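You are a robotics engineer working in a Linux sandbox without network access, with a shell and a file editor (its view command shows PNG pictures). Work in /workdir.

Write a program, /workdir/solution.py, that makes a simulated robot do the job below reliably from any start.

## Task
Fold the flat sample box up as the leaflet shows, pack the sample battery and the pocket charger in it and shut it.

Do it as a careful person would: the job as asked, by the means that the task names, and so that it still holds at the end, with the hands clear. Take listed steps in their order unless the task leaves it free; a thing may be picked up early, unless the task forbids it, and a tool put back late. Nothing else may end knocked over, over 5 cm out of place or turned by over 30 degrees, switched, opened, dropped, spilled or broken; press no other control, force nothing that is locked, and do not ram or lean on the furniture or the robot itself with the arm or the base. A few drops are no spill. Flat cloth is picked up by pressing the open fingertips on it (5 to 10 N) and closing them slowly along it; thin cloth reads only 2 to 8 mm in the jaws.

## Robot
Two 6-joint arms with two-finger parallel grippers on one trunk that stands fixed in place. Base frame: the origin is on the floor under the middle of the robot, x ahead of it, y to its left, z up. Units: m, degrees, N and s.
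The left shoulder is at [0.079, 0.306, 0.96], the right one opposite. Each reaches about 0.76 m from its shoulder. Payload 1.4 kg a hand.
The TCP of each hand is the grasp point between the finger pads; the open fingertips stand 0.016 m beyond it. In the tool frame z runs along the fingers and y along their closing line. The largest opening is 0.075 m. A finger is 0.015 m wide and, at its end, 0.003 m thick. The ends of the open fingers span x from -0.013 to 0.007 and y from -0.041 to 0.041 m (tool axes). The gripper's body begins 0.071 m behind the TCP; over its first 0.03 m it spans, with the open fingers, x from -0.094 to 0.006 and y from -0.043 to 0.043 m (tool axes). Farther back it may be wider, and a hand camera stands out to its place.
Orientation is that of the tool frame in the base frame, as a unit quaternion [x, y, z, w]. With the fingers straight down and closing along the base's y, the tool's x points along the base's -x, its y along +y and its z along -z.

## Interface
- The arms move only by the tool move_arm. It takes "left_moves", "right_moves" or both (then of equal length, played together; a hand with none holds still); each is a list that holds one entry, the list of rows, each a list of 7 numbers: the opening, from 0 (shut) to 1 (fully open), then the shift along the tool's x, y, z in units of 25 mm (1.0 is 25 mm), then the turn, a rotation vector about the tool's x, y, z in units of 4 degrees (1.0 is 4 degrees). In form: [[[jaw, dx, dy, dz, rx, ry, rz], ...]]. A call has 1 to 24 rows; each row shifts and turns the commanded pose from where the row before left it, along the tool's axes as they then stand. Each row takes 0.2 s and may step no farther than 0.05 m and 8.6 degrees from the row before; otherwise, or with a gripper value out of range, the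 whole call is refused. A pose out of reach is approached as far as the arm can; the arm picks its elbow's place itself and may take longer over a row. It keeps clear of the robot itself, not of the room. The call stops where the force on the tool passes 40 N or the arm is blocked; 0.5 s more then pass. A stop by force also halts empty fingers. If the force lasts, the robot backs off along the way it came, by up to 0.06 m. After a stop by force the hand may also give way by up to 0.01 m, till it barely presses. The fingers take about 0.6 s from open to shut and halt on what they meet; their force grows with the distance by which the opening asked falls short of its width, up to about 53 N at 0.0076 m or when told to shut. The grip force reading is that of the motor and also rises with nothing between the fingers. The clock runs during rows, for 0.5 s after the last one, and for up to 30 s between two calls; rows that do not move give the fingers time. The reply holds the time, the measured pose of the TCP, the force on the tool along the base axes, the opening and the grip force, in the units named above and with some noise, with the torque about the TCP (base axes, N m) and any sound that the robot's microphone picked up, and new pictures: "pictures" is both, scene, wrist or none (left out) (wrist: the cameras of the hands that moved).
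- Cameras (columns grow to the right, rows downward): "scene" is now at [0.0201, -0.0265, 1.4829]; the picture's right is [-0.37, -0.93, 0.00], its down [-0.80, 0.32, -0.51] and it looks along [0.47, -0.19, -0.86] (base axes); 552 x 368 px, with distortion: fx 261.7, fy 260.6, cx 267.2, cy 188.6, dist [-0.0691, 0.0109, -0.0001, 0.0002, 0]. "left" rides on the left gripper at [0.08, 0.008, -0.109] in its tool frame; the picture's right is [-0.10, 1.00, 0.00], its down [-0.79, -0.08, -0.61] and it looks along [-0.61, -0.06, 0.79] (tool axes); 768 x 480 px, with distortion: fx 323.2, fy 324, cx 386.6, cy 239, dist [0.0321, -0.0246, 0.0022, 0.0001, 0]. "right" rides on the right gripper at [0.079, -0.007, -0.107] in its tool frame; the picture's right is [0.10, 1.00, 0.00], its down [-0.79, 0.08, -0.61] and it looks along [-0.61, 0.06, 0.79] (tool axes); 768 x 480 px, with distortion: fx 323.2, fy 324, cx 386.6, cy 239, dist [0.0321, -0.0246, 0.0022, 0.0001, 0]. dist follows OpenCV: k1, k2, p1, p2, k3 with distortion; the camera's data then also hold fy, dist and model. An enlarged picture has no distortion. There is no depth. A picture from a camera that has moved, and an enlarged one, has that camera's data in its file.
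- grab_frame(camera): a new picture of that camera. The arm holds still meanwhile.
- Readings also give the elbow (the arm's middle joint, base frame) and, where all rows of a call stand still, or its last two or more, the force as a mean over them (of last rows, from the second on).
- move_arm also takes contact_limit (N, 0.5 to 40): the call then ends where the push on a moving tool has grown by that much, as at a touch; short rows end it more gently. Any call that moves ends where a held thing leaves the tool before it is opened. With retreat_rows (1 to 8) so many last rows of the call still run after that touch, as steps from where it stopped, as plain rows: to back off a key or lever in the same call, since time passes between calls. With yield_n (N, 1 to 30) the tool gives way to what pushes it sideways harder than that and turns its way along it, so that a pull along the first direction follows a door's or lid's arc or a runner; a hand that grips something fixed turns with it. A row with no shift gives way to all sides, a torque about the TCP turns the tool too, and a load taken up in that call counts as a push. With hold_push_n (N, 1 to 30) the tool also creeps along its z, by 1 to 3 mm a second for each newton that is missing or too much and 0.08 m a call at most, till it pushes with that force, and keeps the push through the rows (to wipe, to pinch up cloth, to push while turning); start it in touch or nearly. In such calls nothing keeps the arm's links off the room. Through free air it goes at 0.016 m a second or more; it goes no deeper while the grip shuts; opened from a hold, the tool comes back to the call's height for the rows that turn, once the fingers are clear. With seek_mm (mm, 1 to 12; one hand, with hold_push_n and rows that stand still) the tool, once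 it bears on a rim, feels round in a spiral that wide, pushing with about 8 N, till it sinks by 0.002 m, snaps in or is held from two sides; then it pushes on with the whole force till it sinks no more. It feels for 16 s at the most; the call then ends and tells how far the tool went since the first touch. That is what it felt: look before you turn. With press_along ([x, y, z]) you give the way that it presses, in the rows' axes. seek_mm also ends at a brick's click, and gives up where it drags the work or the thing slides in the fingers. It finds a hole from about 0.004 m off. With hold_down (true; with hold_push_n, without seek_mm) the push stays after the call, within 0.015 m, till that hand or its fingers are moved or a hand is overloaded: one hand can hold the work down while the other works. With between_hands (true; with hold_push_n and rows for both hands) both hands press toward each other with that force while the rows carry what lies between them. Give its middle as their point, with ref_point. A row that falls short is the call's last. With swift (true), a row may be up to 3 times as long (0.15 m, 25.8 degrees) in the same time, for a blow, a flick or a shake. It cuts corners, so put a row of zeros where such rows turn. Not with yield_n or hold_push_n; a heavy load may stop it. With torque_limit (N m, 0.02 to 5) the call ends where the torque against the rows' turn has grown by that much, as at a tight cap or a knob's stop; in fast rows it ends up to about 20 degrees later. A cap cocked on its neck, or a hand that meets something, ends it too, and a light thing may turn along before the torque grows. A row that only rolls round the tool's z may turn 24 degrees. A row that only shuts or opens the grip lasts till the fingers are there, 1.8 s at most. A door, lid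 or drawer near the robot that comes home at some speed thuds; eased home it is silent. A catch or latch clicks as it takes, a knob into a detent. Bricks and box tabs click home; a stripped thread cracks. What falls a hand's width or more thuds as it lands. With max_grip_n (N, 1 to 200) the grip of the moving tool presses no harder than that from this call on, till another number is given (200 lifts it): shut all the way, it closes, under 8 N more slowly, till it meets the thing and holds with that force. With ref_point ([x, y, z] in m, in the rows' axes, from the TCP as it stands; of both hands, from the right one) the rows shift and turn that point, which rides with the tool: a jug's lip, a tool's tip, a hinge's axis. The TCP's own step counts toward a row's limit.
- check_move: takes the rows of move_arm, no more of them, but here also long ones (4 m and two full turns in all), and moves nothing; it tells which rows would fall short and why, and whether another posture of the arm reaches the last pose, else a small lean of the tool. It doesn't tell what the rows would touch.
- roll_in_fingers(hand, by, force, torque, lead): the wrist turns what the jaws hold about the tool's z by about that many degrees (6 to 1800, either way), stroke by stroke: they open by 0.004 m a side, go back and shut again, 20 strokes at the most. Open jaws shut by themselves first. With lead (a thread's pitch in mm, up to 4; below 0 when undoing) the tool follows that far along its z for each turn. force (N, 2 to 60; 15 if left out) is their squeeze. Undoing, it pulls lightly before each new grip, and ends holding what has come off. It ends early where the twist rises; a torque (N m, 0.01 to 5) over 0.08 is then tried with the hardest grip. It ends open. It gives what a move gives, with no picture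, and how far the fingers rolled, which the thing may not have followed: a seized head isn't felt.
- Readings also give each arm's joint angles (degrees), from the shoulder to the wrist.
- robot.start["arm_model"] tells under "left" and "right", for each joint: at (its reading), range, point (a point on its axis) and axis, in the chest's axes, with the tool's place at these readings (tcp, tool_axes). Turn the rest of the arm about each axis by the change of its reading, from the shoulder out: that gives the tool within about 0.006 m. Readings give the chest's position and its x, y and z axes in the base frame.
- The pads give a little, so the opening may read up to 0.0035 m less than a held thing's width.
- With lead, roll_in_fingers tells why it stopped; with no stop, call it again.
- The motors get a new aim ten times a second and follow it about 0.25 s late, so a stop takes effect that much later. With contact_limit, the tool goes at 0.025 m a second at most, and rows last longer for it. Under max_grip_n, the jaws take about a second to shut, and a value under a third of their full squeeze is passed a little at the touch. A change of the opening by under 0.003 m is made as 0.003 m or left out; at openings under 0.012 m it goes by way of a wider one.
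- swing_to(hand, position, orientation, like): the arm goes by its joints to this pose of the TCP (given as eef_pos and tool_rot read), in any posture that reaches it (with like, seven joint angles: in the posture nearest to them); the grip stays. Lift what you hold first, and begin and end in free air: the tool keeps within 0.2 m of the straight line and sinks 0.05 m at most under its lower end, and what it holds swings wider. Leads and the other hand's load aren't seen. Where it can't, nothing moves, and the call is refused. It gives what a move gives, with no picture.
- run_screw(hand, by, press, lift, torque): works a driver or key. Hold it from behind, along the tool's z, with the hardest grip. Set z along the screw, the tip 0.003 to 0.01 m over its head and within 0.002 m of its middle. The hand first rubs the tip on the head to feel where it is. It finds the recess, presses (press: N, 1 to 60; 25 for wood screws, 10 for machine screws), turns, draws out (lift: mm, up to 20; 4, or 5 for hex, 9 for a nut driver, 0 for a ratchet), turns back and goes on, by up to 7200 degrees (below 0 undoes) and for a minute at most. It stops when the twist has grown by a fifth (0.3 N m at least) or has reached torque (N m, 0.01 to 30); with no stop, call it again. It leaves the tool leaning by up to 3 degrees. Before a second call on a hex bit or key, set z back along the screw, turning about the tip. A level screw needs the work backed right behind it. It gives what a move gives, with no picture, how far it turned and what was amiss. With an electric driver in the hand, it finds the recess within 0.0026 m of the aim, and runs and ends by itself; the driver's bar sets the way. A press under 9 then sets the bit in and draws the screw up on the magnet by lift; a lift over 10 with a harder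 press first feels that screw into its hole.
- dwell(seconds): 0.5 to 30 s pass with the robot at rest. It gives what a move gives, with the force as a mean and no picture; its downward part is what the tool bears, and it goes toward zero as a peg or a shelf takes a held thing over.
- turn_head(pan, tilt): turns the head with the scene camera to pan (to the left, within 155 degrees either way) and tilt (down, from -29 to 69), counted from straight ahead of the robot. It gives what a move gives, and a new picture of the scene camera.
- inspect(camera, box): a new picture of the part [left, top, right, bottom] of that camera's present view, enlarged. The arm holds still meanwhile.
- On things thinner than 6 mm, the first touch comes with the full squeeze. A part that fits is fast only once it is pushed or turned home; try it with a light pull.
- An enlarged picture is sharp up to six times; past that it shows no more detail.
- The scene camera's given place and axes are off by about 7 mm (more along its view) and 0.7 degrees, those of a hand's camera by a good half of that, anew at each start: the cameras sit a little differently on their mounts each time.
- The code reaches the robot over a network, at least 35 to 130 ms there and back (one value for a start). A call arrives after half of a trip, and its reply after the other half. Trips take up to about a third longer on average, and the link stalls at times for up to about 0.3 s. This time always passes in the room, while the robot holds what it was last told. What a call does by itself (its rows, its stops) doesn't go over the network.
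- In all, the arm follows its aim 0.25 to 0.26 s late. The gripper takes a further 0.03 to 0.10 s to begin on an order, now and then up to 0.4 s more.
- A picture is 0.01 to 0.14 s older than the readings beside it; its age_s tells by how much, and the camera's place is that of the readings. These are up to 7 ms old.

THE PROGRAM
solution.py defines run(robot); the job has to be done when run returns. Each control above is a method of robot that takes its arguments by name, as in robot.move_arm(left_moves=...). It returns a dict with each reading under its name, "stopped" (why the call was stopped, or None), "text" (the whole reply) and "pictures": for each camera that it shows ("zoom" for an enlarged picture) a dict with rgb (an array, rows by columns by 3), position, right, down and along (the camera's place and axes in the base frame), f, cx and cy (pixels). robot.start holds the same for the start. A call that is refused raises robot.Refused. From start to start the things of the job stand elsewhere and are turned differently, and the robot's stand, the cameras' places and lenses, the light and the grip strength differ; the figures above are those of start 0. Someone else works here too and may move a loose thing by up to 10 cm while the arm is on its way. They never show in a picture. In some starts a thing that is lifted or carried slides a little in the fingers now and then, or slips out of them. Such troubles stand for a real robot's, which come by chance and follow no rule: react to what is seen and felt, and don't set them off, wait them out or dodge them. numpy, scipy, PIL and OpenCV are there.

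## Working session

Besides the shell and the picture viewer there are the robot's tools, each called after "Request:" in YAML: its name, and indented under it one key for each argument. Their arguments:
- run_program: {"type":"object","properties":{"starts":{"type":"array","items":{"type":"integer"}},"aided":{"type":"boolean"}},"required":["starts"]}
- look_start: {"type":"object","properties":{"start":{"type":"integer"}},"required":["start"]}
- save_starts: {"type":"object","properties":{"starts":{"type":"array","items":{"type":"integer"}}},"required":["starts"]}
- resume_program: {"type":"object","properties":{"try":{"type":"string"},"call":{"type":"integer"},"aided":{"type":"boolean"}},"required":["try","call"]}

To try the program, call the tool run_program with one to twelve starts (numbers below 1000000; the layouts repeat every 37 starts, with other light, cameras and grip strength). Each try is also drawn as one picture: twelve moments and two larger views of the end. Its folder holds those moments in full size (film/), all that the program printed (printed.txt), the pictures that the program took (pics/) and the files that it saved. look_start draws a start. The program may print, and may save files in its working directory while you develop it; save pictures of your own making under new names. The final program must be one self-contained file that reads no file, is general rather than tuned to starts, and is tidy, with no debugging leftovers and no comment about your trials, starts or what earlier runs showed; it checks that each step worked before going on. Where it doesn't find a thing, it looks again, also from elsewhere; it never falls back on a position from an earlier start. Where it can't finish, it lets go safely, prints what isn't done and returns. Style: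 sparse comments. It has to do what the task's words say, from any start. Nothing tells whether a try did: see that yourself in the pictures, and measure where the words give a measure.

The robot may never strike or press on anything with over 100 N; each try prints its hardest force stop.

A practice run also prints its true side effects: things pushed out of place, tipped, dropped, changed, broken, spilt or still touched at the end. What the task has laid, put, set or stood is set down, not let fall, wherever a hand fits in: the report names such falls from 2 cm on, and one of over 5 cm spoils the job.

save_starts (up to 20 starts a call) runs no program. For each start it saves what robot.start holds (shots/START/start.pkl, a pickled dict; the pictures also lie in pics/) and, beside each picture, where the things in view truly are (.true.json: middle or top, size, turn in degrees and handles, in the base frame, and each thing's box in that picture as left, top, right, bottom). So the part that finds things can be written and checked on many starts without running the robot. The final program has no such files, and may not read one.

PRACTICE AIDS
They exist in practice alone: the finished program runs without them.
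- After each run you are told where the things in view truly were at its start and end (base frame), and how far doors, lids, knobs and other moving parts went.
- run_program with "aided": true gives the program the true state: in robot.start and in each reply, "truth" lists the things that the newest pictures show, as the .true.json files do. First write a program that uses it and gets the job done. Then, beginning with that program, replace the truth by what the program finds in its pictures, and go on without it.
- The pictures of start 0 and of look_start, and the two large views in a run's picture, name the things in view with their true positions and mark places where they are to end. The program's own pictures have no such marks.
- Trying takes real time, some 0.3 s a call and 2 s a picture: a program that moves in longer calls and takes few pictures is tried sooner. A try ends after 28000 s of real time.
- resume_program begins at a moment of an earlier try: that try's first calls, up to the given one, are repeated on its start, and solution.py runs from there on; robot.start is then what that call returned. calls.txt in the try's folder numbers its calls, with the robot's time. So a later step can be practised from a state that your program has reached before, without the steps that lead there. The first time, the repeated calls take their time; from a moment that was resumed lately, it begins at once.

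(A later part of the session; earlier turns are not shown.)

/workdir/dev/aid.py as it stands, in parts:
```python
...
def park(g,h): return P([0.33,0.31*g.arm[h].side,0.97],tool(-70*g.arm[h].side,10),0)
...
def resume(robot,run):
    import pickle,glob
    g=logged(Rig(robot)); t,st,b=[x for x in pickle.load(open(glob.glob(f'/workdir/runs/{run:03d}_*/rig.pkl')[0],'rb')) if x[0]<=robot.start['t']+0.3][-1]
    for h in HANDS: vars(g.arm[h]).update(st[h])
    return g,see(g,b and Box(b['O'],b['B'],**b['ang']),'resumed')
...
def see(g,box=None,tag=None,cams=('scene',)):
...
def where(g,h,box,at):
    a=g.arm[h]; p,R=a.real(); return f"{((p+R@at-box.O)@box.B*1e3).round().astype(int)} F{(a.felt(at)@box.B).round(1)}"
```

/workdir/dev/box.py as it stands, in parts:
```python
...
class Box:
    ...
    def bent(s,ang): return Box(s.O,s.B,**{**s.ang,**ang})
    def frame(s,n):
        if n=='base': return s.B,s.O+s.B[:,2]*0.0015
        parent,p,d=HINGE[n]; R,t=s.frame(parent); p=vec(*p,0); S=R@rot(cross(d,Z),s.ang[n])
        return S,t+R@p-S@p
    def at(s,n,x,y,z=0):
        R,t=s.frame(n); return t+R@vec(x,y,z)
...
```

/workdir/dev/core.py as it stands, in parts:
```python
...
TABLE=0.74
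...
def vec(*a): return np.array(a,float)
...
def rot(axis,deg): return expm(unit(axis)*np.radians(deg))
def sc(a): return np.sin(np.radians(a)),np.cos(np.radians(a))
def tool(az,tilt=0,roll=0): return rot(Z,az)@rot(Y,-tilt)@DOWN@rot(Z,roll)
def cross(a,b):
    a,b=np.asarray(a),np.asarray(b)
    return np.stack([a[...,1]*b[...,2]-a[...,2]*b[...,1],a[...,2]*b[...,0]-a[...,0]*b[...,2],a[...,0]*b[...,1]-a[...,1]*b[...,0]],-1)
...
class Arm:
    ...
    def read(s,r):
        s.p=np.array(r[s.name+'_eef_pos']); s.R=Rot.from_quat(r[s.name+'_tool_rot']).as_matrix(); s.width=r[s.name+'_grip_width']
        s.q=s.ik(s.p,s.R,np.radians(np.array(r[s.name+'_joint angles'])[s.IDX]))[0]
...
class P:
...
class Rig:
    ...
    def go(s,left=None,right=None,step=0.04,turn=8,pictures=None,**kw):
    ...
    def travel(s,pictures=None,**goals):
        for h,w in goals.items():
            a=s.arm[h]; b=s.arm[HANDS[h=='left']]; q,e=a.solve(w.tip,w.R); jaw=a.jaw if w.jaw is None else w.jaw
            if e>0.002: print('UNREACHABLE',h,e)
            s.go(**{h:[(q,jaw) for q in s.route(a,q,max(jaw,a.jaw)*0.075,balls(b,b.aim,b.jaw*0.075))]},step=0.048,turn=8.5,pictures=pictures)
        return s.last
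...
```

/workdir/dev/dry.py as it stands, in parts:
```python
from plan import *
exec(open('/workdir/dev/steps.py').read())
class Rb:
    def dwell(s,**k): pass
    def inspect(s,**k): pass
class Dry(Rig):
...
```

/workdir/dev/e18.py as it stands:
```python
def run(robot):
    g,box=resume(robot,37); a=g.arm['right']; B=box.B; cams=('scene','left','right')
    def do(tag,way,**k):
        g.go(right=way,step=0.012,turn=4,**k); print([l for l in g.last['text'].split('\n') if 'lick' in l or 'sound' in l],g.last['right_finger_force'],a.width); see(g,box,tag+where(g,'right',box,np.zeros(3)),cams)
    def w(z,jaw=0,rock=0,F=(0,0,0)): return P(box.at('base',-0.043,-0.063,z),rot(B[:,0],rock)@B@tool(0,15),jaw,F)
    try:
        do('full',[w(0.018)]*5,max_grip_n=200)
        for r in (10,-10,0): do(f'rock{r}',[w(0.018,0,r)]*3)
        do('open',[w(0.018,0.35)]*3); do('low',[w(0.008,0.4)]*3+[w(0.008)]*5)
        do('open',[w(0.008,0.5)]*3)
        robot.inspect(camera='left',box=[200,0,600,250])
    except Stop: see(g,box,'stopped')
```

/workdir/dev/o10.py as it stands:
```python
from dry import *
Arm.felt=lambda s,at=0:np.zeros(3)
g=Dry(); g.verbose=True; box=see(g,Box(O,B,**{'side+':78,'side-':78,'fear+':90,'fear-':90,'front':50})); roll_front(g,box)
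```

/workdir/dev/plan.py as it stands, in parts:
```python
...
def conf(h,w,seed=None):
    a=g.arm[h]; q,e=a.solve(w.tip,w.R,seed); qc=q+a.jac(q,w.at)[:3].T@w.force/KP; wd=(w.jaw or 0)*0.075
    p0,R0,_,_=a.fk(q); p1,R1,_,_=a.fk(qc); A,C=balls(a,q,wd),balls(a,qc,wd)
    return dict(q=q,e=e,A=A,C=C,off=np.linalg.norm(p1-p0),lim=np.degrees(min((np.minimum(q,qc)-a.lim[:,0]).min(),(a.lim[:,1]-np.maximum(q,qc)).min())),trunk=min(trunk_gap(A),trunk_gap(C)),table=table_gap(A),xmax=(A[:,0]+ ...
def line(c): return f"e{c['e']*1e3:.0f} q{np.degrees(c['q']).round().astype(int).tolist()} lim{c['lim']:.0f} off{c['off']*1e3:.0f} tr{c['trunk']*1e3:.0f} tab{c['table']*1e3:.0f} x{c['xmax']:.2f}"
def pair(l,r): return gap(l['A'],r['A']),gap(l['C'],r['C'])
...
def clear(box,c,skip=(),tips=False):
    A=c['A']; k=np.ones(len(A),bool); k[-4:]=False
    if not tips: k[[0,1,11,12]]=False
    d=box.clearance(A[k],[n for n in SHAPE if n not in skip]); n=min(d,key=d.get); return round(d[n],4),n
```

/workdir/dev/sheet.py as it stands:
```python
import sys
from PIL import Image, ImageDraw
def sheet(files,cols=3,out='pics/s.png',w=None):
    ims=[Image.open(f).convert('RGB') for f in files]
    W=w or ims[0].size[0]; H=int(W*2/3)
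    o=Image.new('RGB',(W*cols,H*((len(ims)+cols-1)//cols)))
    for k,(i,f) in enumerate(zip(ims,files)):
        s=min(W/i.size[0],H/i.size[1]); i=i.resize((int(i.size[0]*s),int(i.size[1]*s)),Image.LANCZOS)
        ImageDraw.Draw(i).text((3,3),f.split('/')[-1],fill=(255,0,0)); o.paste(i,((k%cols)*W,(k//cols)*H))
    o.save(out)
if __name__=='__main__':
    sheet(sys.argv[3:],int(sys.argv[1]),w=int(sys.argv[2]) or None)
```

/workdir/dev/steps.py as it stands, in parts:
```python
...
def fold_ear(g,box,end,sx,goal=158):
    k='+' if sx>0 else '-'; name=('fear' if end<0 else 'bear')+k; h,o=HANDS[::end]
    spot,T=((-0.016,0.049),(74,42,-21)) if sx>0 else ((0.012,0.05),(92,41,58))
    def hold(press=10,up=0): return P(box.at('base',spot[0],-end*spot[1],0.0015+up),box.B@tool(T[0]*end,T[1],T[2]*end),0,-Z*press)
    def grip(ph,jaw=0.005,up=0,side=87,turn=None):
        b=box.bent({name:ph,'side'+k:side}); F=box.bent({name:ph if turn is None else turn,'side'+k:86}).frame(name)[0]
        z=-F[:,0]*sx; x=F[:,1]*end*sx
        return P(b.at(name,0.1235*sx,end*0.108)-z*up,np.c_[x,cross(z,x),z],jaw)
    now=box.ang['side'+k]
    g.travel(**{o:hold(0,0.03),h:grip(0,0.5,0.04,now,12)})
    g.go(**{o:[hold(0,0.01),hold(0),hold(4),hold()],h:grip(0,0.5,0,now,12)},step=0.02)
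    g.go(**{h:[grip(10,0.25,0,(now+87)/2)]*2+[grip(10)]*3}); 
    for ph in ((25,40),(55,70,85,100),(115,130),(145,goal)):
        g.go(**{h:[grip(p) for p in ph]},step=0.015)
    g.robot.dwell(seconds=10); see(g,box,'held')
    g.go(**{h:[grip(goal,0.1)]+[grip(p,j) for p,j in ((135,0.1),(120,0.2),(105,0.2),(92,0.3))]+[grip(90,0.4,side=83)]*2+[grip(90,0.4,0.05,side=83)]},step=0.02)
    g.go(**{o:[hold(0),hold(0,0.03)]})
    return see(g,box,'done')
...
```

View /workdir/start0/pics/000_scene.png

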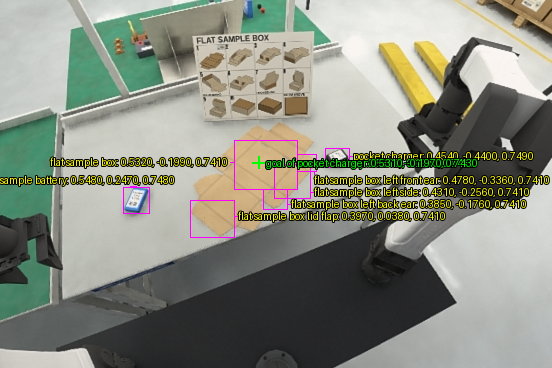

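View /workdir/pics/leaf.png

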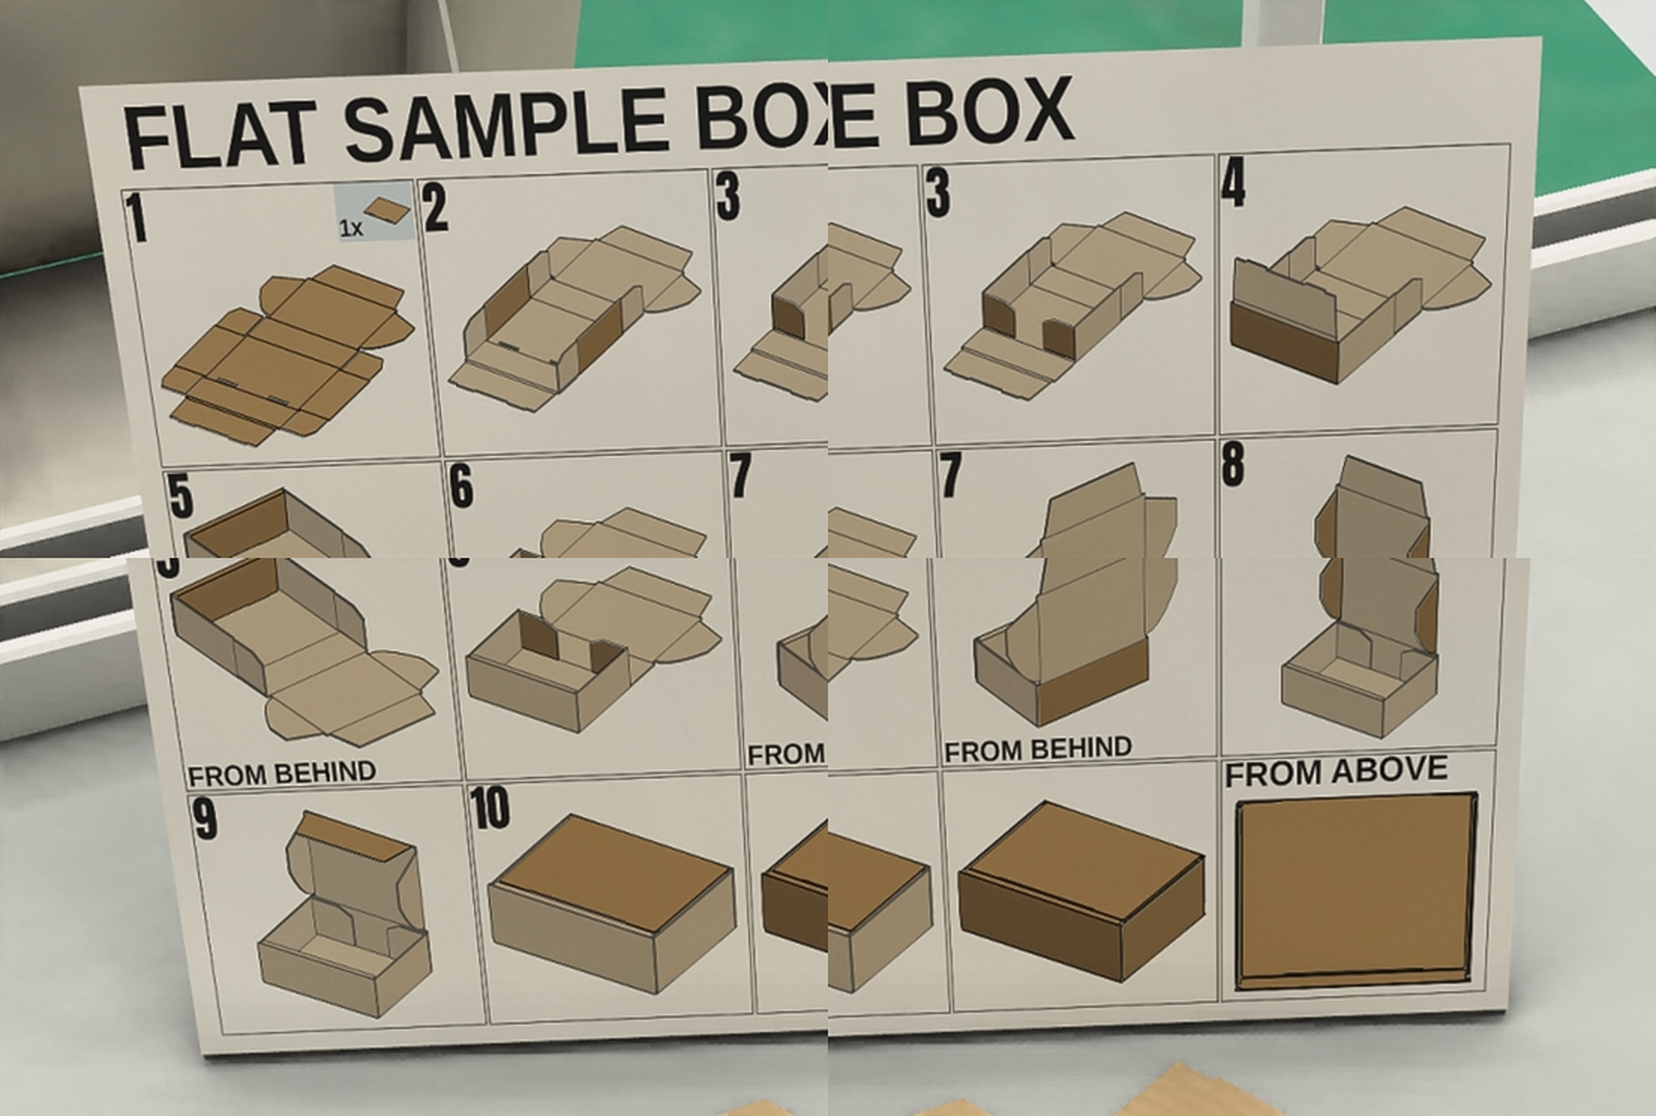

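View /workdir/runs/038_start5/film.png

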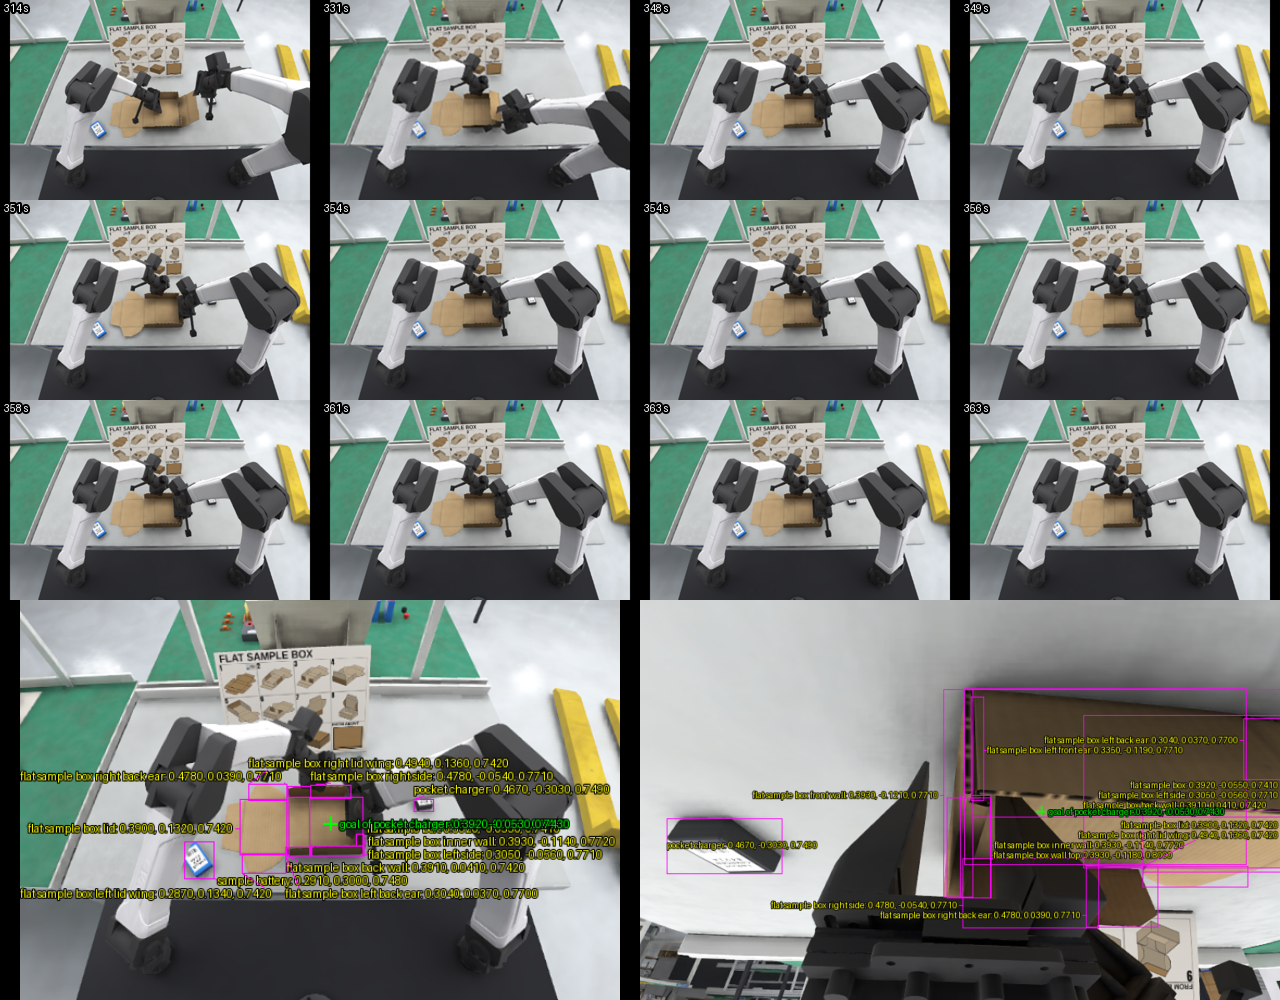

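```bash
cd /workdir && cat dev/o10.py; cat mk; cat dev/L.py; python3 - <<'E'
s=open('dev/steps.py').read()
old=s[s.index("    spot,T=((-0.016,0.049)"):s.index("    def grip(ph,jaw=0.005")]
new='''    spot,T=((-0.016,0.049),(74,42,-21)) if sx>0 else ((0.012,0.05),(92,41,58))
    def hold(press=10,up=0):
        if end>0: return side_grip(box,o,-sx,0.5 if up else 0,0.8*press,up*1.3)
        return P(box.at('base',spot[0],spot[1],0.0015+up),box.B@tool(-T[0],T[1],-T[2]),0,-Z*press)
'''
s=s.replace(old,new)
s=s.replace("g.go(**{o:[hold(0,0.01),hold(0),hold(4),hold()],h:grip(0,0.5,0,now,12)},step=0.02)","g.go(**{o:[hold(0,0.01),hold(0,1e-4),hold(0),hold(0),hold(0),hold(4),hold()],h:grip(0,0.5,0,now,12)},step=0.02)")
s=s.replace("g.go(**{o:[hold(0),hold(0,0.03)]})","g.go(**{o:[hold(0),hold(0,1e-4),hold(0,1e-4),hold(0,0.03)]})")
s+='''def side_grip(box,h,sx,jaw=0,press=0,up=0,force=(0,0,0),y=0):
    e=1 if h=='left' else -1
    return P(box.at('base',0.0865*sx,e*0.012+y,0.034+up),box.B@tool(-90*e,36),jaw,force-Z*press)
def lift_back(g,box):
    O,B=box.O,box.B; u=B[:,1]; a=g.arm['left']
    def hold(f,press=10,jaw=0,up=0): return side_grip(box,'right',1,jaw,press,up,u*f)
    def pad(point,corner,rock,yaw,F,ramp=6,jaw=1):
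        R=rot(cross(u,Z),-ramp)@B@rot(Z,-yaw)@tool(0,rock)
        return P(point,R,jaw,F,vec(0.0075*corner,0.0375*jaw*np.sign(u@R[:,1]),0))
    def rim(th,r=0.2978):
        e=min(11,th/2); return box.bent(dict(back=th,lid=e,flap=e/2)).at('flap',0.015,r,-0.0015)
    def push(th):
        s,c=sc(th+15); return pad(rim(th)-min(14,5+th/5)*1e-3*(Z+0.15*u)-0.013*B[:,0],1,30,-6,(-2*u+Z*c),min(12,4+th/5),1 if th<45 else 0.5)
    out=rim(0)+u*0.008
    g.travel(right=hold(0,0,0.5,0.04),left=pad(out+Z*0.03,-1,10,9,0*u))
    w=pad(out,-1,-2,9,-3*Z)
    g.go(right=[hold(0,0,0.5),hold(0,0),hold(0,0),hold(0,0),hold(0,4),hold(0)],left=[pad(out+Z*0.012,-1,2,9,0*u),pad(out,-1,-2,9,0*u),w,w],step=0.02)
    w=pad(rim(0),-1,-2,9,-4.5*u-Z)
    g.go(right=[hold(2),hold(3)],left=[pad(rim(0),-1,-2,9,-3*u-2*Z),w,w],step=0.02); see(g,box,where(g,'left',box,w.at))
    F=1.5*Z-4.5*u; w=push(12)
    g.go(left=[pad(rim(1.6),-1,0,9,F),pad(rim(3.3),-1,25,9,F),pad(rim(4),-1,25,-9,F),w],step=0.01,turn=5)
    for th in ((25,35),(50,65),(78,86)):
        see(g,box,where(g,'left',box,w.at)); w=push(th[-1]); g.go(left=[push(t) for t in th],step=0.015,turn=5)
    see(g,box,where(g,'left',box,w.at)); g.robot.dwell(seconds=10)
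    free=lambda th,up=0:pad(rim(th)-0.012*Z+Z*up,1,30,-6,0*u,12,0.5)
    g.go(right=[hold(1)],left=[free(75),free(60),free(45),free(38)],step=0.015); see(g,box,'released')
    g.go(left=[free(38,0.06)])
    return see(g,box,'done')
'''
open('dev/steps.py','w').write(s)
open('dev/o13.py','w').write('''from dry import *
g=Dry(); g.verbose=True
box=Box(vec(0.392,-0.055,0.74),B,**{k:90 for k in 'side+ side- fear+ fear- front top inner'.split()}); see(g,box)
for sx in (1,-1):
    print('ear',sx); fold_ear(g,box,1,sx,152); box.ang['bear'+'+-'[sx<0]]=90
print('back'); lift_back(g,box)
''')
E
cd dev && time python3 o13.py
```

```text
from dry import *
Arm.felt=lambda s,at=0:np.zeros(3)
g=Dry(); g.verbose=True; box=see(g,Box(O,B,**{'side+':78,'side-':78,'fear+':90,'fear-':90,'front':50})); roll_front(g,box)
cd /workdir; cat dev/core.py dev/box.py dev/aid.py dev/steps.py dev/$1.py > solution.py
for f in ('core','box','aid'): exec(open(f'/workdir/dev/{f}.py').read())
ear 1
  1 r 9 gap281 cgap281 trunk95 table115 lim20 off0 xmax422
UNREACHABLE left 0.008560036375389386
! 2 l 15 gap110 cgap110 trunk178 table153 lim0 off0 xmax612
! 3 lr 9 gap99 cgap99 trunk77 table76 lim0 off34 xmax595
UNREACHABLE left 0.04375937117877441
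UNREACHABLE left 0.04375852170095997
UNREACHABLE left 0.03265995817004526
UNREACHABLE left 0.032659958170041886
UNREACHABLE left 0.03265995817004209
! 4 l 6 gap99 cgap111 trunk151 table68 lim-0 off0 xmax592
UNREACHABLE left 0.03382062153828702
UNREACHABLE left 0.03480691746819168
! 5 l 4 gap102 cgap113 trunk156 table83 lim0 off0 xmax592
UNREACHABLE left 0.035363854793955644
UNREACHABLE left 0.035313698948160506
UNREACHABLE left 0.03464259909635682
UNREACHABLE left 0.03350972542063317
! 6 l 8 gap17 cgap37 trunk155 table81 lim0 off0 xmax591
UNREACHABLE left 0.03217266647743376
UNREACHABLE left 0.030895418021128412
! 7 l 4 gap4 cgap27 trunk156 table84 lim0 off0 xmax591
UNREACHABLE left 0.02988453648495491
UNREACHABLE left 0.029540109643597743
! 8 l 3 gap38 cgap28 trunk158 table90 lim0 off0 xmax592
UNREACHABLE left 0.029540109643597826
UNREACHABLE left 0.030521104031668345
UNREACHABLE left 0.03172845306175717
UNREACHABLE left 0.033073060655507844
UNREACHABLE left 0.03415686650606207
UNREACHABLE left 0.02903474470882181
UNREACHABLE left 0.029034744708821635
UNREACHABLE left 0.011741511522293795
! 9 l 16 gap4 cgap26 trunk156 table82 lim0 off0 xmax593
  10 r 4 gap34 cgap34 trunk91 table76 lim40 off0 xmax393
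ear -1
! 11 r 14 gap-10 cgap-10 trunk99 table115 lim30 off0 xmax582
! 12 l 24 gap13 cgap13 trunk63 table117 lim0 off0 xmax609
! 13 lr 9 gap110 cgap110 trunk90 table76 lim0 off41 xmax574
UNREACHABLE left 0.005413383609421753
UNREACHABLE left 0.005413383609421668
UNREACHABLE left 0.005809810814048805
UNREACHABLE left 0.005809810814048719
UNREACHABLE left 0.005809810814048752
! 14 l 5 gap108 cgap121 trunk95 table110 lim0 off0 xmax396
  15 l 4 gap73 cgap94 trunk89 table111 lim7 off0 xmax438
! 16 l 8 gap8 cgap1 trunk76 table116 lim37 off0 xmax466
! 17 l 4 gap-0 cgap-3 trunk77 table116 lim36 off0 xmax459
! 18 l 3 gap6 cgap-0 trunk87 table113 lim36 off0 xmax430
! 19 l 15 gap0 cgap-5 trunk75 table113 lim32 off0 xmax466
  20 r 5 gap18 cgap18 trunk244 table76 lim49 off20 xmax574
back
  21 r 1 gap18 cgap18 trunk261 table116 lim49 off0 xmax574
  22 l 19 gap22 cgap22 trunk101 table115 lim4 off0 xmax526
  23 lr 10 gap182 cgap183 trunk118 table71 lim50 off51 xmax574
  24 lr 4 gap174 cgap157 trunk126 table71 lim51 off44 xmax574
  25 l 17 gap175 cgap156 trunk73 table78 lim42 off27 xmax539
  26 l 8 gap119 cgap120 trunk80 table137 lim45 off13 xmax458
  27 l 8 gap96 cgap98 trunk132 table227 lim47 off13 xmax451
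  28 l 7 gap47 cgap28 trunk172 table275 lim39 off13 xmax447
  29 lr 17 gap53 cgap38 trunk135 table76 lim40 off47 xmax574
  30 l 2 gap153 cgap174 trunk159 table252 lim46 off0 xmax460
real	0m3.186s
user	0m2.310s
sys	0m0.132s
```

```bash
cd /workdir/dev && cat > o14.py <<'E'
from plan import *
exec(open('steps.py').read())
for O in (vec(0.392,-0.055,0.74),vec(0.375,-0.03,0.74)):
  box=Box(O,np.eye(3),**{k:90 for k in 'side+ side- fear+ fear- front top inner'.split()})
  for sx in (1,-1):
    k='+' if sx>0 else '-'; name='bear'+k; end=1
    for ph in (12,50,90,120,152):
        b=box.bent({name:ph}); F=b.frame(name)[0]; z=-F[:,0]*sx; x=F[:,1]*end*sx
        out=[]
        for rock in (0,15):
            c=conf('left',P(b.at(name,0.1235*sx,end*0.108),np.c_[x,cross(z,x),z]@rot(Y,-rock),0.04)); out.append(line(c))
        print(sx,ph,*out)
E
python3 o14.py
```

```text
1 12 e0 q[35, 65, 46, 68, 90, -43] lim20 off0 tr210 tab111 x0.57 e0 q[31, 51, 73, 46, 79, -46] lim42 off0 tr238 tab125 x0.56
1 50 e0 q[35, 65, 47, 68, 90, -5] lim20 off0 tr195 tab111 x0.57 e0 q[34, 47, 81, 37, 89, -5] lim51 off0 tr166 tab125 x0.53
1 90 e0 q[35, 65, 47, 68, 90, 35] lim20 off0 tr167 tab111 x0.57 e0 q[38, 50, 76, 43, 99, 37] lim45 off0 tr130 tab125 x0.52
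1 120 e0 q[35, 65, 46, 68, 90, 65] lim20 off0 tr183 tab110 x0.57 e0 q[40, 57, 62, 56, 104, 69] lim32 off0 tr150 tab125 x0.53
1 152 e0 q[35, 66, 46, 68, 90, 97] lim20 off0 tr210 tab110 x0.57 e0 q[40, 72, 33, 79, 105, 103] lim9 off0 tr188 tab125 x0.54
-1 12 e0 q[38, 27, 116, 37, 90, 116] lim2 off0 tr106 tab110 x0.41 e21 q[45, 32, 106, 50, 103, 118] lim0 off0 tr91 tab124 x0.40
-1 50 e0 q[37, 37, 99, 44, 90, 77] lim41 off0 tr96 tab111 x0.46 e0 q[44, 35, 102, 42, 105, 84] lim34 off0 tr63 tab125 x0.42
-1 90 e0 q[41, 47, 81, 52, 90, 41] lim36 off0 tr88 tab111 x0.48 e0 q[46, 37, 98, 34, 101, 45] lim54 off0 tr48 tab125 x0.43
-1 120 e0 q[46, 52, 72, 56, 90, 16] lim32 off0 tr92 tab111 x0.47 e0 q[48, 38, 96, 31, 95, 17] lim57 off0 tr56 tab125 x0.42
-1 152 e0 q[52, 53, 70, 57, 90, -10] lim31 off0 tr107 tab111 x0.42 e0 q[51, 39, 96, 31, 87, -11] lim57 off0 tr84 tab125 x0.40
1 12 e0 q[34, 56, 64, 60, 90, -44] lim28 off0 tr227 tab111 x0.55 e0 q[29, 45, 84, 41, 79, -48] lim47 off0 tr238 tab125 x0.55
1 50 e0 q[34, 56, 64, 60, 90, -6] lim28 off0 tr179 tab111 x0.55 e0 q[33, 41, 92, 32, 88, -7] lim56 off0 tr149 tab125 x0.52
1 90 e0 q[34, 56, 64, 60, 90, 34] lim28 off0 tr151 tab111 x0.55 e0 q[37, 43, 87, 37, 99, 36] lim51 off0 tr113 tab125 x0.50
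1 120 e0 q[34, 56, 64, 60, 90, 64] lim28 off0 tr166 tab110 x0.55 e0 q[39, 49, 76, 49, 104, 68] lim39 off0 tr133 tab125 x0.51
1 152 e0 q[34, 56, 64, 60, 90, 96] lim22 off0 tr216 tab110 x0.55 e0 q[39, 59, 57, 67, 105, 102] lim16 off0 tr197 tab125 x0.53
-1 12 e0 q[36, 22, 124, 34, 90, 114] lim4 off0 tr89 tab110 x0.40 e17 q[44, 27, 115, 46, 103, 118] lim0 off0 tr77 tab124 x0.38
-1 50 e0 q[35, 32, 108, 40, 90, 75] lim43 off0 tr80 tab111 x0.45 e0 q[43, 29, 111, 38, 105, 83] lim35 off0 tr47 tab125 x0.41
-1 90 e0 q[40, 41, 92, 47, 90, 40] lim41 off0 tr73 tab111 x0.46 e0 q[45, 32, 107, 30, 101, 44] lim58 off0 tr32 tab125 x0.41
-1 120 e0 q[46, 46, 84, 50, 90, 16] lim38 off0 tr77 tab111 x0.45 e0 q[47, 33, 106, 27, 94, 17] lim61 off0 tr40 tab125 x0.41
-1 152 e0 q[52, 46, 83, 51, 90, -10] lim37 off0 tr91 tab111 x0.41 e0 q[51, 33, 105, 27, 87, -11] lim61 off0 tr68 tab125 x0.39
```

```bash
cd /workdir && python3 - <<'E'
s=open('dev/steps.py').read()
s=s.replace("""def side_grip(box,h,sx,jaw=0,press=0,up=0,force=(0,0,0),y=0):
    e=1 if h=='left' else -1
    return P(box.at('base',0.0865*sx,e*0.012+y,0.034+up),box.B@tool(-90*e,36),jaw,force-Z*press)""","""def side_grip(box,sx,jaw=0,press=0,up=0,force=(0,0,0),y=-0.024,tilt=44):
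    return P(box.at('base',0.0865*sx,y-0.5*up,0.036+up),box.B@tool(90,tilt),jaw,force-Z*press)""")
s=s.replace("side_grip(box,o,-sx,","side_grip(box,-sx,").replace("side_grip(box,'right',1,","side_grip(box,1,")
s=s.replace("""F=box.bent({name:ph if turn is None else turn,'side'+k:86}).frame(name)[0]
        z=-F[:,0]*sx; x=F[:,1]*end*sx
        return P(b.at(name,0.1235*sx,end*0.108)-z*up,np.c_[x,cross(z,x),z],jaw)""","""F=box.bent({name:ph if turn is None else turn,'side'+k:86 if end<0 else 90}).frame(name)[0]
        z=-F[:,0]*sx; x=F[:,1]*end*sx
        return P(b.at(name,0.1235*sx,end*0.108)-z*up,np.c_[x,cross(z,x),z],jaw)""")
s=s.replace("def grip(ph,jaw=0.005,up=0,side=87,turn=None):","def grip(ph,jaw=0.005,up=0,side=87 if end<0 else 90,turn=None):")
s=s.replace("grip(90,0.4,side=83)]*2+[grip(90,0.4,0.05,side=83)]","grip(90,0.4,side=now)]*2+[grip(90,0.4,0.04,side=now)]")
s=s.replace("grip(0,0.5,0.04,now,12)","grip(0,0.5,0.035,now,turn)").replace("grip(0,0.5,0,now,12)","grip(0,0.5,0,now,turn)").replace("    now=box.ang['side'+k]\n","    now=box.ang['side'+k]; turn=12 if end<0 or sx>0 else 20\n")
s=s.replace("[grip(10,0.25,0,(now+87)/2)]*2+[grip(10)]*3","[grip(turn,0.25,0,(now+87)/2)]*2+[grip(turn)]*3")
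s=s.replace("    g.go(**{o:[hold(0),hold(0,1e-4),hold(0,1e-4),hold(0,0.03)]})\n","    g.go(**{o:[hold(0),hold(0,1e-4),hold(0,1e-4),hold(0,0.03)]})\n    if end>0: g.travel(left=park(g,'left'))\n")
open('dev/steps.py','w').write(s)
E
cd dev; sed -i 's/0.392,-0.055/0.38,-0.05/' o13.py; python3 o13.py
```

```text
ear 1
  1 r 10 gap318 cgap318 trunk83 table95 lim20 off0 xmax420
  2 l 10 gap114 cgap114 trunk183 table145 lim14 off0 xmax574
  3 lr 9 gap106 cgap106 trunk65 table56 lim19 off35 xmax567
  4 l 5 gap98 cgap111 trunk217 table110 lim24 off0 xmax558
  5 l 4 gap99 cgap112 trunk199 table110 lim24 off0 xmax557
  6 l 8 gap28 cgap52 trunk155 table110 lim24 off0 xmax557
! 7 l 4 gap9 cgap26 trunk160 table110 lim24 off0 xmax557
  8 l 3 gap15 cgap23 trunk195 table110 lim21 off0 xmax557
! 9 l 14 gap9 cgap23 trunk155 table110 lim17 off0 xmax557
  10 r 5 gap64 cgap64 trunk80 table56 lim32 off0 xmax384
  11 l 16 gap101 cgap101 trunk178 table166 lim14 off0 xmax564
ear -1
  12 r 8 gap295 cgap295 trunk102 table95 lim39 off0 xmax563
  13 l 26 gap127 cgap127 trunk88 table145 lim9 off0 xmax436
  14 lr 9 gap113 cgap113 trunk87 table56 lim9 off42 xmax563
  15 l 5 gap103 cgap119 trunk100 table110 lim10 off0 xmax413
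  16 l 3 gap79 cgap100 trunk89 table110 lim16 off0 xmax440
  17 l 8 gap18 cgap21 trunk77 table110 lim37 off0 xmax469
! 18 l 4 gap-0 cgap9 trunk78 table110 lim34 off0 xmax462
! 19 l 3 gap2 cgap9 trunk88 table110 lim33 off0 xmax433
! 20 l 14 gap0 cgap9 trunk77 table110 lim31 off0 xmax469
  21 r 6 gap30 cgap30 trunk243 table56 lim46 off21 xmax563
  22 l 17 gap57 cgap57 trunk116 table163 lim14 off0 xmax494
back
  23 r 1 gap335 cgap335 trunk256 table96 lim46 off0 xmax563
  24 l 11 gap227 cgap227 trunk90 table115 lim18 off0 xmax494
  25 lr 10 gap203 cgap204 trunk106 table56 lim46 off52 xmax563
  26 lr 4 gap196 cgap185 trunk114 table56 lim49 off45 xmax562
  27 l 17 gap195 cgap179 trunk61 table78 lim38 off26 xmax527
  28 l 8 gap145 cgap143 trunk69 table137 lim42 off13 xmax446
  29 l 8 gap110 cgap128 trunk125 table227 lim48 off13 xmax439
  30 l 7 gap68 cgap55 trunk166 table275 lim40 off13 xmax435
  31 lr 17 gap73 cgap68 trunk128 table56 lim41 off48 xmax562
  32 l 2 gap178 cgap196 trunk152 table252 lim47 off0 xmax449
```

```bash
cd /workdir && python3 - <<'E'
s=open('dev/steps.py').read()
s=s.replace("0.036+up),box.B@tool(90,tilt)","0.040+up),box.B@tool(90,tilt)").replace("y=-0.024,tilt=44","y=-0.021,tilt=43")
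s=s.replace("-z*up,np.c_[x,cross(z,x),z],jaw)","-z*up,np.c_[x,cross(z,x),z]@rot(Y,-11*(end>0)),jaw)").replace("or sx>0 else 20","or sx>0 else 25")
open('dev/steps.py','w').write(s)
E
cd dev; python3 o13.py | head -26
```

```text
ear 1
  1 r 10 gap312 cgap312 trunk83 table102 lim20 off0 xmax420
  2 l 8 gap117 cgap117 trunk183 table161 lim16 off0 xmax562
  3 lr 9 gap106 cgap106 trunk66 table63 lim32 off35 xmax561
  4 l 5 gap101 cgap117 trunk237 table126 lim40 off0 xmax552
  5 l 4 gap100 cgap115 trunk180 table126 lim41 off0 xmax548
  6 l 8 gap13 cgap27 trunk127 table126 lim39 off0 xmax532
! 7 l 4 gap-15 cgap2 trunk134 table126 lim28 off0 xmax528
! 8 l 3 gap4 cgap13 trunk176 table126 lim16 off0 xmax539
! 9 l 14 gap-19 cgap3 trunk127 table126 lim16 off0 xmax539
  10 r 5 gap48 cgap48 trunk82 table63 lim33 off0 xmax383
  11 l 16 gap90 cgap90 trunk150 table180 lim14 off0 xmax530
ear -1
  12 r 7 gap301 cgap301 trunk109 table102 lim41 off0 xmax563
  13 l 27 gap105 cgap105 trunk81 table161 lim8 off0 xmax430
  14 lr 9 gap94 cgap94 trunk63 table63 lim8 off42 xmax563
  15 l 5 gap81 cgap95 trunk80 table126 lim10 off0 xmax402
  16 l 3 gap69 cgap87 trunk67 table126 lim10 off0 xmax415
  17 l 8 gap39 cgap25 trunk47 table126 lim33 off0 xmax432
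  18 l 4 gap32 cgap16 trunk49 table126 lim52 off0 xmax428
  19 l 3 gap32 cgap16 trunk65 table126 lim52 off0 xmax409
  20 l 14 gap32 cgap15 trunk47 table126 lim43 off0 xmax432
  21 r 6 gap38 cgap38 trunk244 table63 lim47 off21 xmax563
  22 l 17 gap58 cgap58 trunk86 table177 lim14 off0 xmax460
back
  23 r 1 gap329 cgap329 trunk256 table103 lim47 off0 xmax563
```

```bash
cd /workdir/dev && cat > o14.py <<'E'
from plan import *
exec(open('steps.py').read())
for O in (vec(0.38,-0.05,0.74),):
  box=Box(O,np.eye(3),**{k:90 for k in 'side+ side- fear+ fear- front top inner'.split()})
  for sx in (1,-1):
   for hs in (1,-1):
    hc=conf('right',side_grip(box,hs,0,8))
    for rock in (-5,0,6,12,20):
      k='+' if sx>0 else '-'; name='bear'+k; end=1; out=[]; lim=99
      for ph in (12 if sx>0 else 25,50,90,120,135,152):
        b=box.bent({name:ph}); F=b.frame(name)[0]; z=-F[:,0]*sx; x=F[:,1]*end*sx
        c=conf('left',P(b.at(name,0.1235*sx,end*0.108),np.c_[x,cross(z,x),z]@rot(Y,-rock),0.04)); out.append(round(min(pair(c,hc))*1e3)); lim=min(lim,c['lim'])
      print(sx,hs,rock,out,round(lim))
print(clear(box,hc,('side-',),True))
E
python3 o14.py
```

```text
1 1 -5 [-4, 1, 22, 19, 13, -3] 12
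1 1 0 [5, 13, 22, 11, 11, -6] 21
1 1 6 [17, 17, 20, 4, 0, -5] 18
1 1 12 [30, 21, 16, 2, -10, -6] 16
1 1 20 [37, 29, 15, -3, -8, -23] 11
1 -1 -5 [96, 107, 48, 20, 22, 37] 12
1 -1 0 [96, 106, 43, 7, 10, 32] 21
1 -1 6 [98, 104, 40, -5, -1, 28] 18
1 -1 12 [102, 102, 41, -8, -2, 29] 16
1 -1 20 [110, 100, 44, -21, -9, 29] 11
-1 1 -5 [100, 65, 15, -17, -20, -3] 18
-1 1 0 [92, 61, 21, -1, -4, 9] 16
-1 1 6 [84, 60, 30, 9, 16, 22] 12
-1 1 12 [80, 64, 40, 17, 22, 25] 9
-1 1 20 [73, 67, 49, 32, 37, 36] 4
-1 -1 -5 [20, 24, 41, 6, -10, -31] 18
-1 -1 0 [6, 15, 34, 2, -9, -32] 16
-1 -1 6 [-10, 9, 26, 4, -8, -29] 12
-1 -1 12 [-14, 11, 22, 5, -12, -23] 9
-1 -1 20 [-20, 11, 23, 2, -8, -18] 4
(np.float64(0.0095), 'top')
```

```bash
cd /workdir && python3 - <<'E'
s=open('dev/steps.py').read()
s=s.replace("rot(Y,-11*(end>0))","rot(Y,0 if end<0 else 4 if sx>0 else -14)")
open('dev/steps.py','w').write(s)
open('dev/e19.py','w').write('''def run(robot):
    g,box=resume(robot,38); a=g.arm['right']; B=box.B; cams=('scene','left','right'); base=set(robot.start)
    def do(tag,way,**k):
        g.go(right=way,step=0.012,turn=4,**k); print({k:v for k,v in g.last.items() if not k.startswith(('left_','right_','chest','head')) and k not in ('text','truth','pictures')}); see(g,box,tag+where(g,'right',box,np.zeros(3)),cams)
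    def w(z,jaw=0,F=0,x=-0.02): return P(box.at('base',x,-0.063,z),B@tool(0,15),jaw,-Z*F)
    def hold(b,press=0,jaw=0,up=0): return P(b.at('side+',0.0865+0.034,0.03)+Z*up,b.B@tool(-90,36),jaw,-Z*press)
    try:
        g.go(right=[w(0.08,0.5,0,-0.043),w(0.08),w(0.08),w(0.068)]); 
        do('p5',[w(0.061),w(0.06,0,5),w(0.06,0,5)]); do('p12',[w(0.06,0,12)]*3); do('p20',[w(0.06,0,20)]*3)
        print(g.last['text'])
        do('up',[w(0.06),w(0.09)]); g.travel(right=park(g,'right'))
        b=Box(vec(0.378,-0.05,TABLE),np.eye(3),**box.bent({'side+':90}).ang)
        g.go(left=[hold(box.bent({'side+':90})),hold(b),hold(b),hold(b,0,0.4),hold(b,0,0.4),hold(b,0,0.4,0.05)],step=0.01); g.travel(left=park(g,'left'))
        box=see(g,box,'free'); robot.inspect(camera='scene',box=[220,160,355,250])
        box=fold_ear(g,box,1,1,152); box=fold_ear(g,box,1,-1,152); robot.inspect(camera='scene',box=[220,160,355,250])
        box=lift_back(g,box)
    except Stop: see(g,box,'stopped')
''')
E
cd dev; python3 o13.py | grep '!'; cd ..; ./mk e19
```

```text
(no output)
```

Request:
resume_program:
  try: "038_start5"
  call: 263
  aided: true

```text
start 5: the program ran to its end; ended at 497 s after 71 calls; force stops 0; side effects: sb box right side is still touched; picture: runs/039_start5/film.png
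truly, at the start (base frame, m): flat sample box middle [0.386, -0.048, 0.741], turned 0.0 degrees; sample battery middle [0.291, 0.3, 0.748], turned 130.0 degrees; flat sample box inside top [0.386, -0.047, 0.743], turned 0.0 degrees; pocket charger middle [0.467, -0.303, 0.749], turned -81.0 degrees; flat sample box left lid wing middle [0.282, 0.141, 0.741], turned to 0.0 degrees (shut 90.0, open 0.0); flat sample box lid middle [0.386, 0.138, 0.741], turned to -0.0 degrees (shut 90.0, open 0.0); flat sample box left back ear middle [0.27, 0.044, 0.741], turned to 0.0 degrees (shut 90.0, open 0.0); flat sample box lid flap middle [0.386, 0.224, 0.741], turned to -0.0 degrees (shut 90.0, open 0.0); flat sample box back wall middle [0.386, 0.047, 0.741], turned to -0.0 degrees (shut 90.0, open 0.0); flat sample box right lid wing middle [0.489, 0.141, 0.741], turned to 0.0 degrees (shut 90.0, open 0.0); flat sample box left side middle [0.27, -0.049, 0.741], turned to -0.0 degrees (shut 90.0, open 0.0); flat sample box right back ear middle [0.501, 0.044, 0.741], turned to 0.0 degrees (shut 90.0, open 0.0); flat sample box right side middle [0.502, -0.048, 0.741], turned to -0.0 degrees (shut 90.0, open 0.0); flat sample box left front ear middle [0.271, -0.141, 0.741], turned to -0.0 degrees (shut 90.0, open 0.0); flat sample box front wall middle [0.386, -0.144, 0.741], turned to -0.0 degrees (shut 90.0, open 0.0); flat sample box inner wall middle [0.386, -0.208, 0.741], turned to -0.0 degrees (shut 90.0, open 0.0)
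truly, at the end (base frame, m): flat sample box middle [0.389, -0.051, 0.741], turned 0.0 degrees; sample battery middle [0.291, 0.3, 0.748], turned 130.0 degrees; flat sample box inside top [0.39, -0.05, 0.743], turned 0.0 degrees; pocket charger middle [0.467, -0.303, 0.749], turned -81.0 degrees; flat sample box right side middle [0.476, -0.052, 0.771], turned to 90.2 degrees (shut 90.0, open 0.0); flat sample box wall top middle [0.389, -0.115, 0.8], turned to 80.6 degrees (shut 90.0, open 0.0); flat sample box inner wall middle [0.389, -0.111, 0.772], turned to 98.6 degrees (shut 90.0, open 0.0); flat sample box front wall middle [0.389, -0.118, 0.771], turned to 89.6 degrees (shut 90.0, open 0.0); flat sample box right back ear middle [0.447, 0.012, 0.77], turned to 89.6 degrees (shut 90.0, open 0.0); flat sample box left front ear middle [0.333, -0.114, 0.77], turned to 89.6 degrees (shut 90.0, open 0.0); flat sample box back wall middle [0.39, 0.044, 0.745], turned to 6.4 degrees (shut 90.0, open 0.0); flat sample box left back ear middle [0.333, 0.012, 0.77], turned to 90.0 degrees (shut 90.0, open 0.0); flat sample box left side middle [0.304, -0.051, 0.771], turned to 91.1 degrees (shut 90.0, open 0.0); flat sample box lid flap middle [0.391, 0.212, 0.798], turned to 1.1 degrees (shut 90.0, open 0.0); flat sample box lid middle [0.391, 0.131, 0.769], turned to 13.4 degrees (shut 90.0, open 0.0); flat sample box right lid wing middle [0.494, 0.133, 0.77], turned to 0.2 degrees (shut 90.0, open 0.0)
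truly, parts that move: flat sample box left lid wing turns from 90 (shut) to 0 (open) degrees: 0 at the start, 0 to 0.2 on the way, 0.2 at the end; flat sample box lid turns from 90 (shut) to 0 (open) degrees: -0 at the start, -0 to 35.4 on the way, 13.4 at the end; flat sample box left back ear turns from 90 (shut) to 0 (open) degrees: 0 at the start, -0.9 to 151 on the way, 90 at the end; flat sample box lid flap turns from 90 (shut) to 0 (open) degrees: -0 at the start, -0 to 4.4 on the way, 1.1 at the end; flat sample box back wall turns from 90 (shut) to 0 (open) degrees: -0 at the start, -1.1 to 16.5 on the way, 6.4 at the end; flat sample box right lid wing turns from 90 (shut) to 0 (open) degrees: 0 at the start, 0 to 0.2 on the way, 0.2 at the end; flat sample box left side turns from 90 (shut) to 0 (open) degrees: -0 at the start, -0 to 91.3 on the way, 91.1 at the end; flat sample box right back ear turns from 90 (shut) to 0 (open) degrees: 0 at the start, -1 to 150.4 on the way, 89.6 at the end
 allow a turn about the tool's z of": [90.0, -150.0]}
p20[-23 -63  61] F[  0.3  -0.2 -20.1] | [ 0.392 -0.055] 1 0 front90 top81 inner99 side+91 side-89 fear-90
t: 369.9
left_eef_pos: [0.4695, -0.0217, 0.7978]
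left_tool_rot: [0.652, 0.675, -0.236, 0.252]
left_contact_force: [0.9, 0.0, 5.9]
left_mean force: [1.18, -0.39, 6.44]
left_torque: [-0.01, 0.14, 0.05]
left_grip_width: 0.0019
left_finger_force: 52.2
left_joint angles: [31.4, 48.6, 0.0, 82.1, 23.6, 57.6, -49.0]
left_elbow: [0.246, 0.1862, 1.134]
right_eef_pos: [0.3655, -0.1165, 0.8172]
right_tool_rot: [-0.017, 0.991, 0.003, 0.136]
right_contact_force: [0.5, -0.5, 17.2]
right_mean force: [0.49, -0.48, 18.2]
right_torque: [0.01, 0.16, 0.04]
right_grip_width: 0.0
right_finger_force: 40.7
right_joint angles: [31.1, 23.9, 0.0, 113.6, 28.7, 97.5, 28.3]
right_elbow: [0.1691, -0.2341, 1.2011]
right joints allow a turn about the tool's z of: [90.0, -150.0]
chest position: [-0.0003, 0.0002, 0.9603]
chest axes: [[1.0, 0.0, 0.0002], [0.0, 1.0, -0.0001], [-0.0002, 0.0001, 1.0]]
head pan, tilt: [0.0, 60.1]
{'stopped': None, 't': 372.7, "right joints allow a turn about the tool's z of": [90.0, -150.0]}
up[-19 -63  90] F[-0.1 -0.4  0.9] | [ 0.392 -0.055] 1 0 front90 top81 inner99 side+91 side-89 fear-90
free | [ 0.386 -0.052] 0 0 front90 top81 inner99 side+91 side-89 fear-90
held | [ 0.388 -0.052] 0 0 front90 top81 inner99 side+90 bear+150 side-89 fear-90
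done | [ 0.388 -0.052] 0 0 front90 top81 inner99 side+89 bear+90 side-89 fear-90
held | [ 0.388 -0.052] 0 0 front90 top81 inner99 side+90 bear+90 side-91 fear-90 bear-151
done | [ 0.389 -0.052] 0 0 front90 top81 inner99 side+90 bear+90 side-91 fear-90 bear-90
[ 16 298   0] F[ 0.1 -4.2 -1. ] | [ 0.389 -0.052] 0 0 front90 top81 inner99 side+90 bear+90 fear-90 bear-90
[  4 289  62] F[ 0.7 -2.5 -0.1] | [ 0.389 -0.052] 0 0 front90 top81 inner99 back10 lid9 flap2 side+90 bear+90 fear-90 bear-90
[  4 228 151] F[ 0.2 -1.5  0.5] | [ 0.389 -0.052] 0 0 front90 top81 inner99 back16 lid35 flap4 side+90 bear+90 fear-90 bear-90
[  6 116 215] F[ 0.2 -0.4 -0.6] | [ 0.39  -0.052] 0 0 front90 top81 inner99 back6 lid13 side+90 bear+90 side-91 fear-90 bear-90
[  4  28 223] F[ 0.4 -0.3 -0.7] | [ 0.39  -0.052] 0 0 front90 top81 inner99 back6 lid13 side+90 bear+90 side-91 fear-90 bear-90
released | [ 0.389 -0.051] 0 0 front90 top81 inner99 back6 lid13 side+90 bear+90 side-91 fear-90 bear-90
done | [ 0.389 -0.051] 0 0 front90 top81 inner99 back6 lid13 side+90 bear+90 side-91 fear-90 bear-90
```

```bash
cd /workdir && head -8 runs/039_start5/printed.txt; ls runs/039_start5/pics | grep -v json | tr '\n' ' '; grep -n "" runs/039_start5/calls.txt | tail -32 | awk '{printf "%s %s %s; ", $2,$3,$5}'; python3 dev/sheet.py 2 700 runs/039_start5/pics/*zoom.png runs/039_start5/film/09* runs/039_start5/film/10*
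```

```text
resumed | [ 0.392 -0.055] 1 0 front90 top77 inner102 side+91 side-89 fear-90
{'stopped': None, 't': 366.4, "right joints allow a turn about the tool's z of": [90.0, -150.0]}
p5[-21 -63  63] F[ 0.7  0.  -6.4] | [ 0.392 -0.055] 1 0 front90 top78 inner101 side+91 side-89 fear-90
{'stopped': None, 't': 368.2, "right joints allow a turn about the tool's z of": [90.0, -150.0], 'heard': 'click, click'}
p12[-22 -64  62] F[  0.5  -0.1 -12.6] | [ 0.392 -0.055] 1 0 front90 top81 inner99 side+91 side-89 fear-90
{'stopped': None, 't': 369.9, "right joints allow a turn about the tool's z of": [90.0, -150.0]}
p20[-23 -63  61] F[  0.3  -0.2 -20.1] | [ 0.392 -0.055] 1 0 front90 top81 inner99 side+91 side-89 fear-90
t: 369.9
306_zoom.png 307_scene.png 310_scene.png 311_left.png 312_right.png 314_scene.png 315_left.png 316_right.png 318_scene.png 319_left.png 320_right.png 322_scene.png 323_left.png 324_right.png 328_scene.png 329_zoom.png 340_scene.png 344_scene.png 356_scene.png 360_scene.png 361_zoom.png 366_scene.png 368_scene.png 370_scene.png 372_scene.png 374_scene.png 377_scene.png 379_scene.png 429.3 s ; 432.3 s ; 433.9 s ; 435.2 s ; 437.4 s ; 438.8 s ; 440.0 s ; 450.6 s ; 450.7 s ; 454.7 s ; 456.7 s ; 460.8 s ; 460.9 s ; 461.0 s ; 461.8 s ; 464.6 s ; 467.8 s ; 469.2 s ; 469.4 s ; 473.5 s ; 473.6 s ; 475.8 s ; 475.9 s ; 478.2 s ; 478.3 s ; 480.3 s ; 480.4 s ; 491.0 s ; 495.1 s ; 495.1 s ; 496.4 s ; 496.5 s ; 
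```

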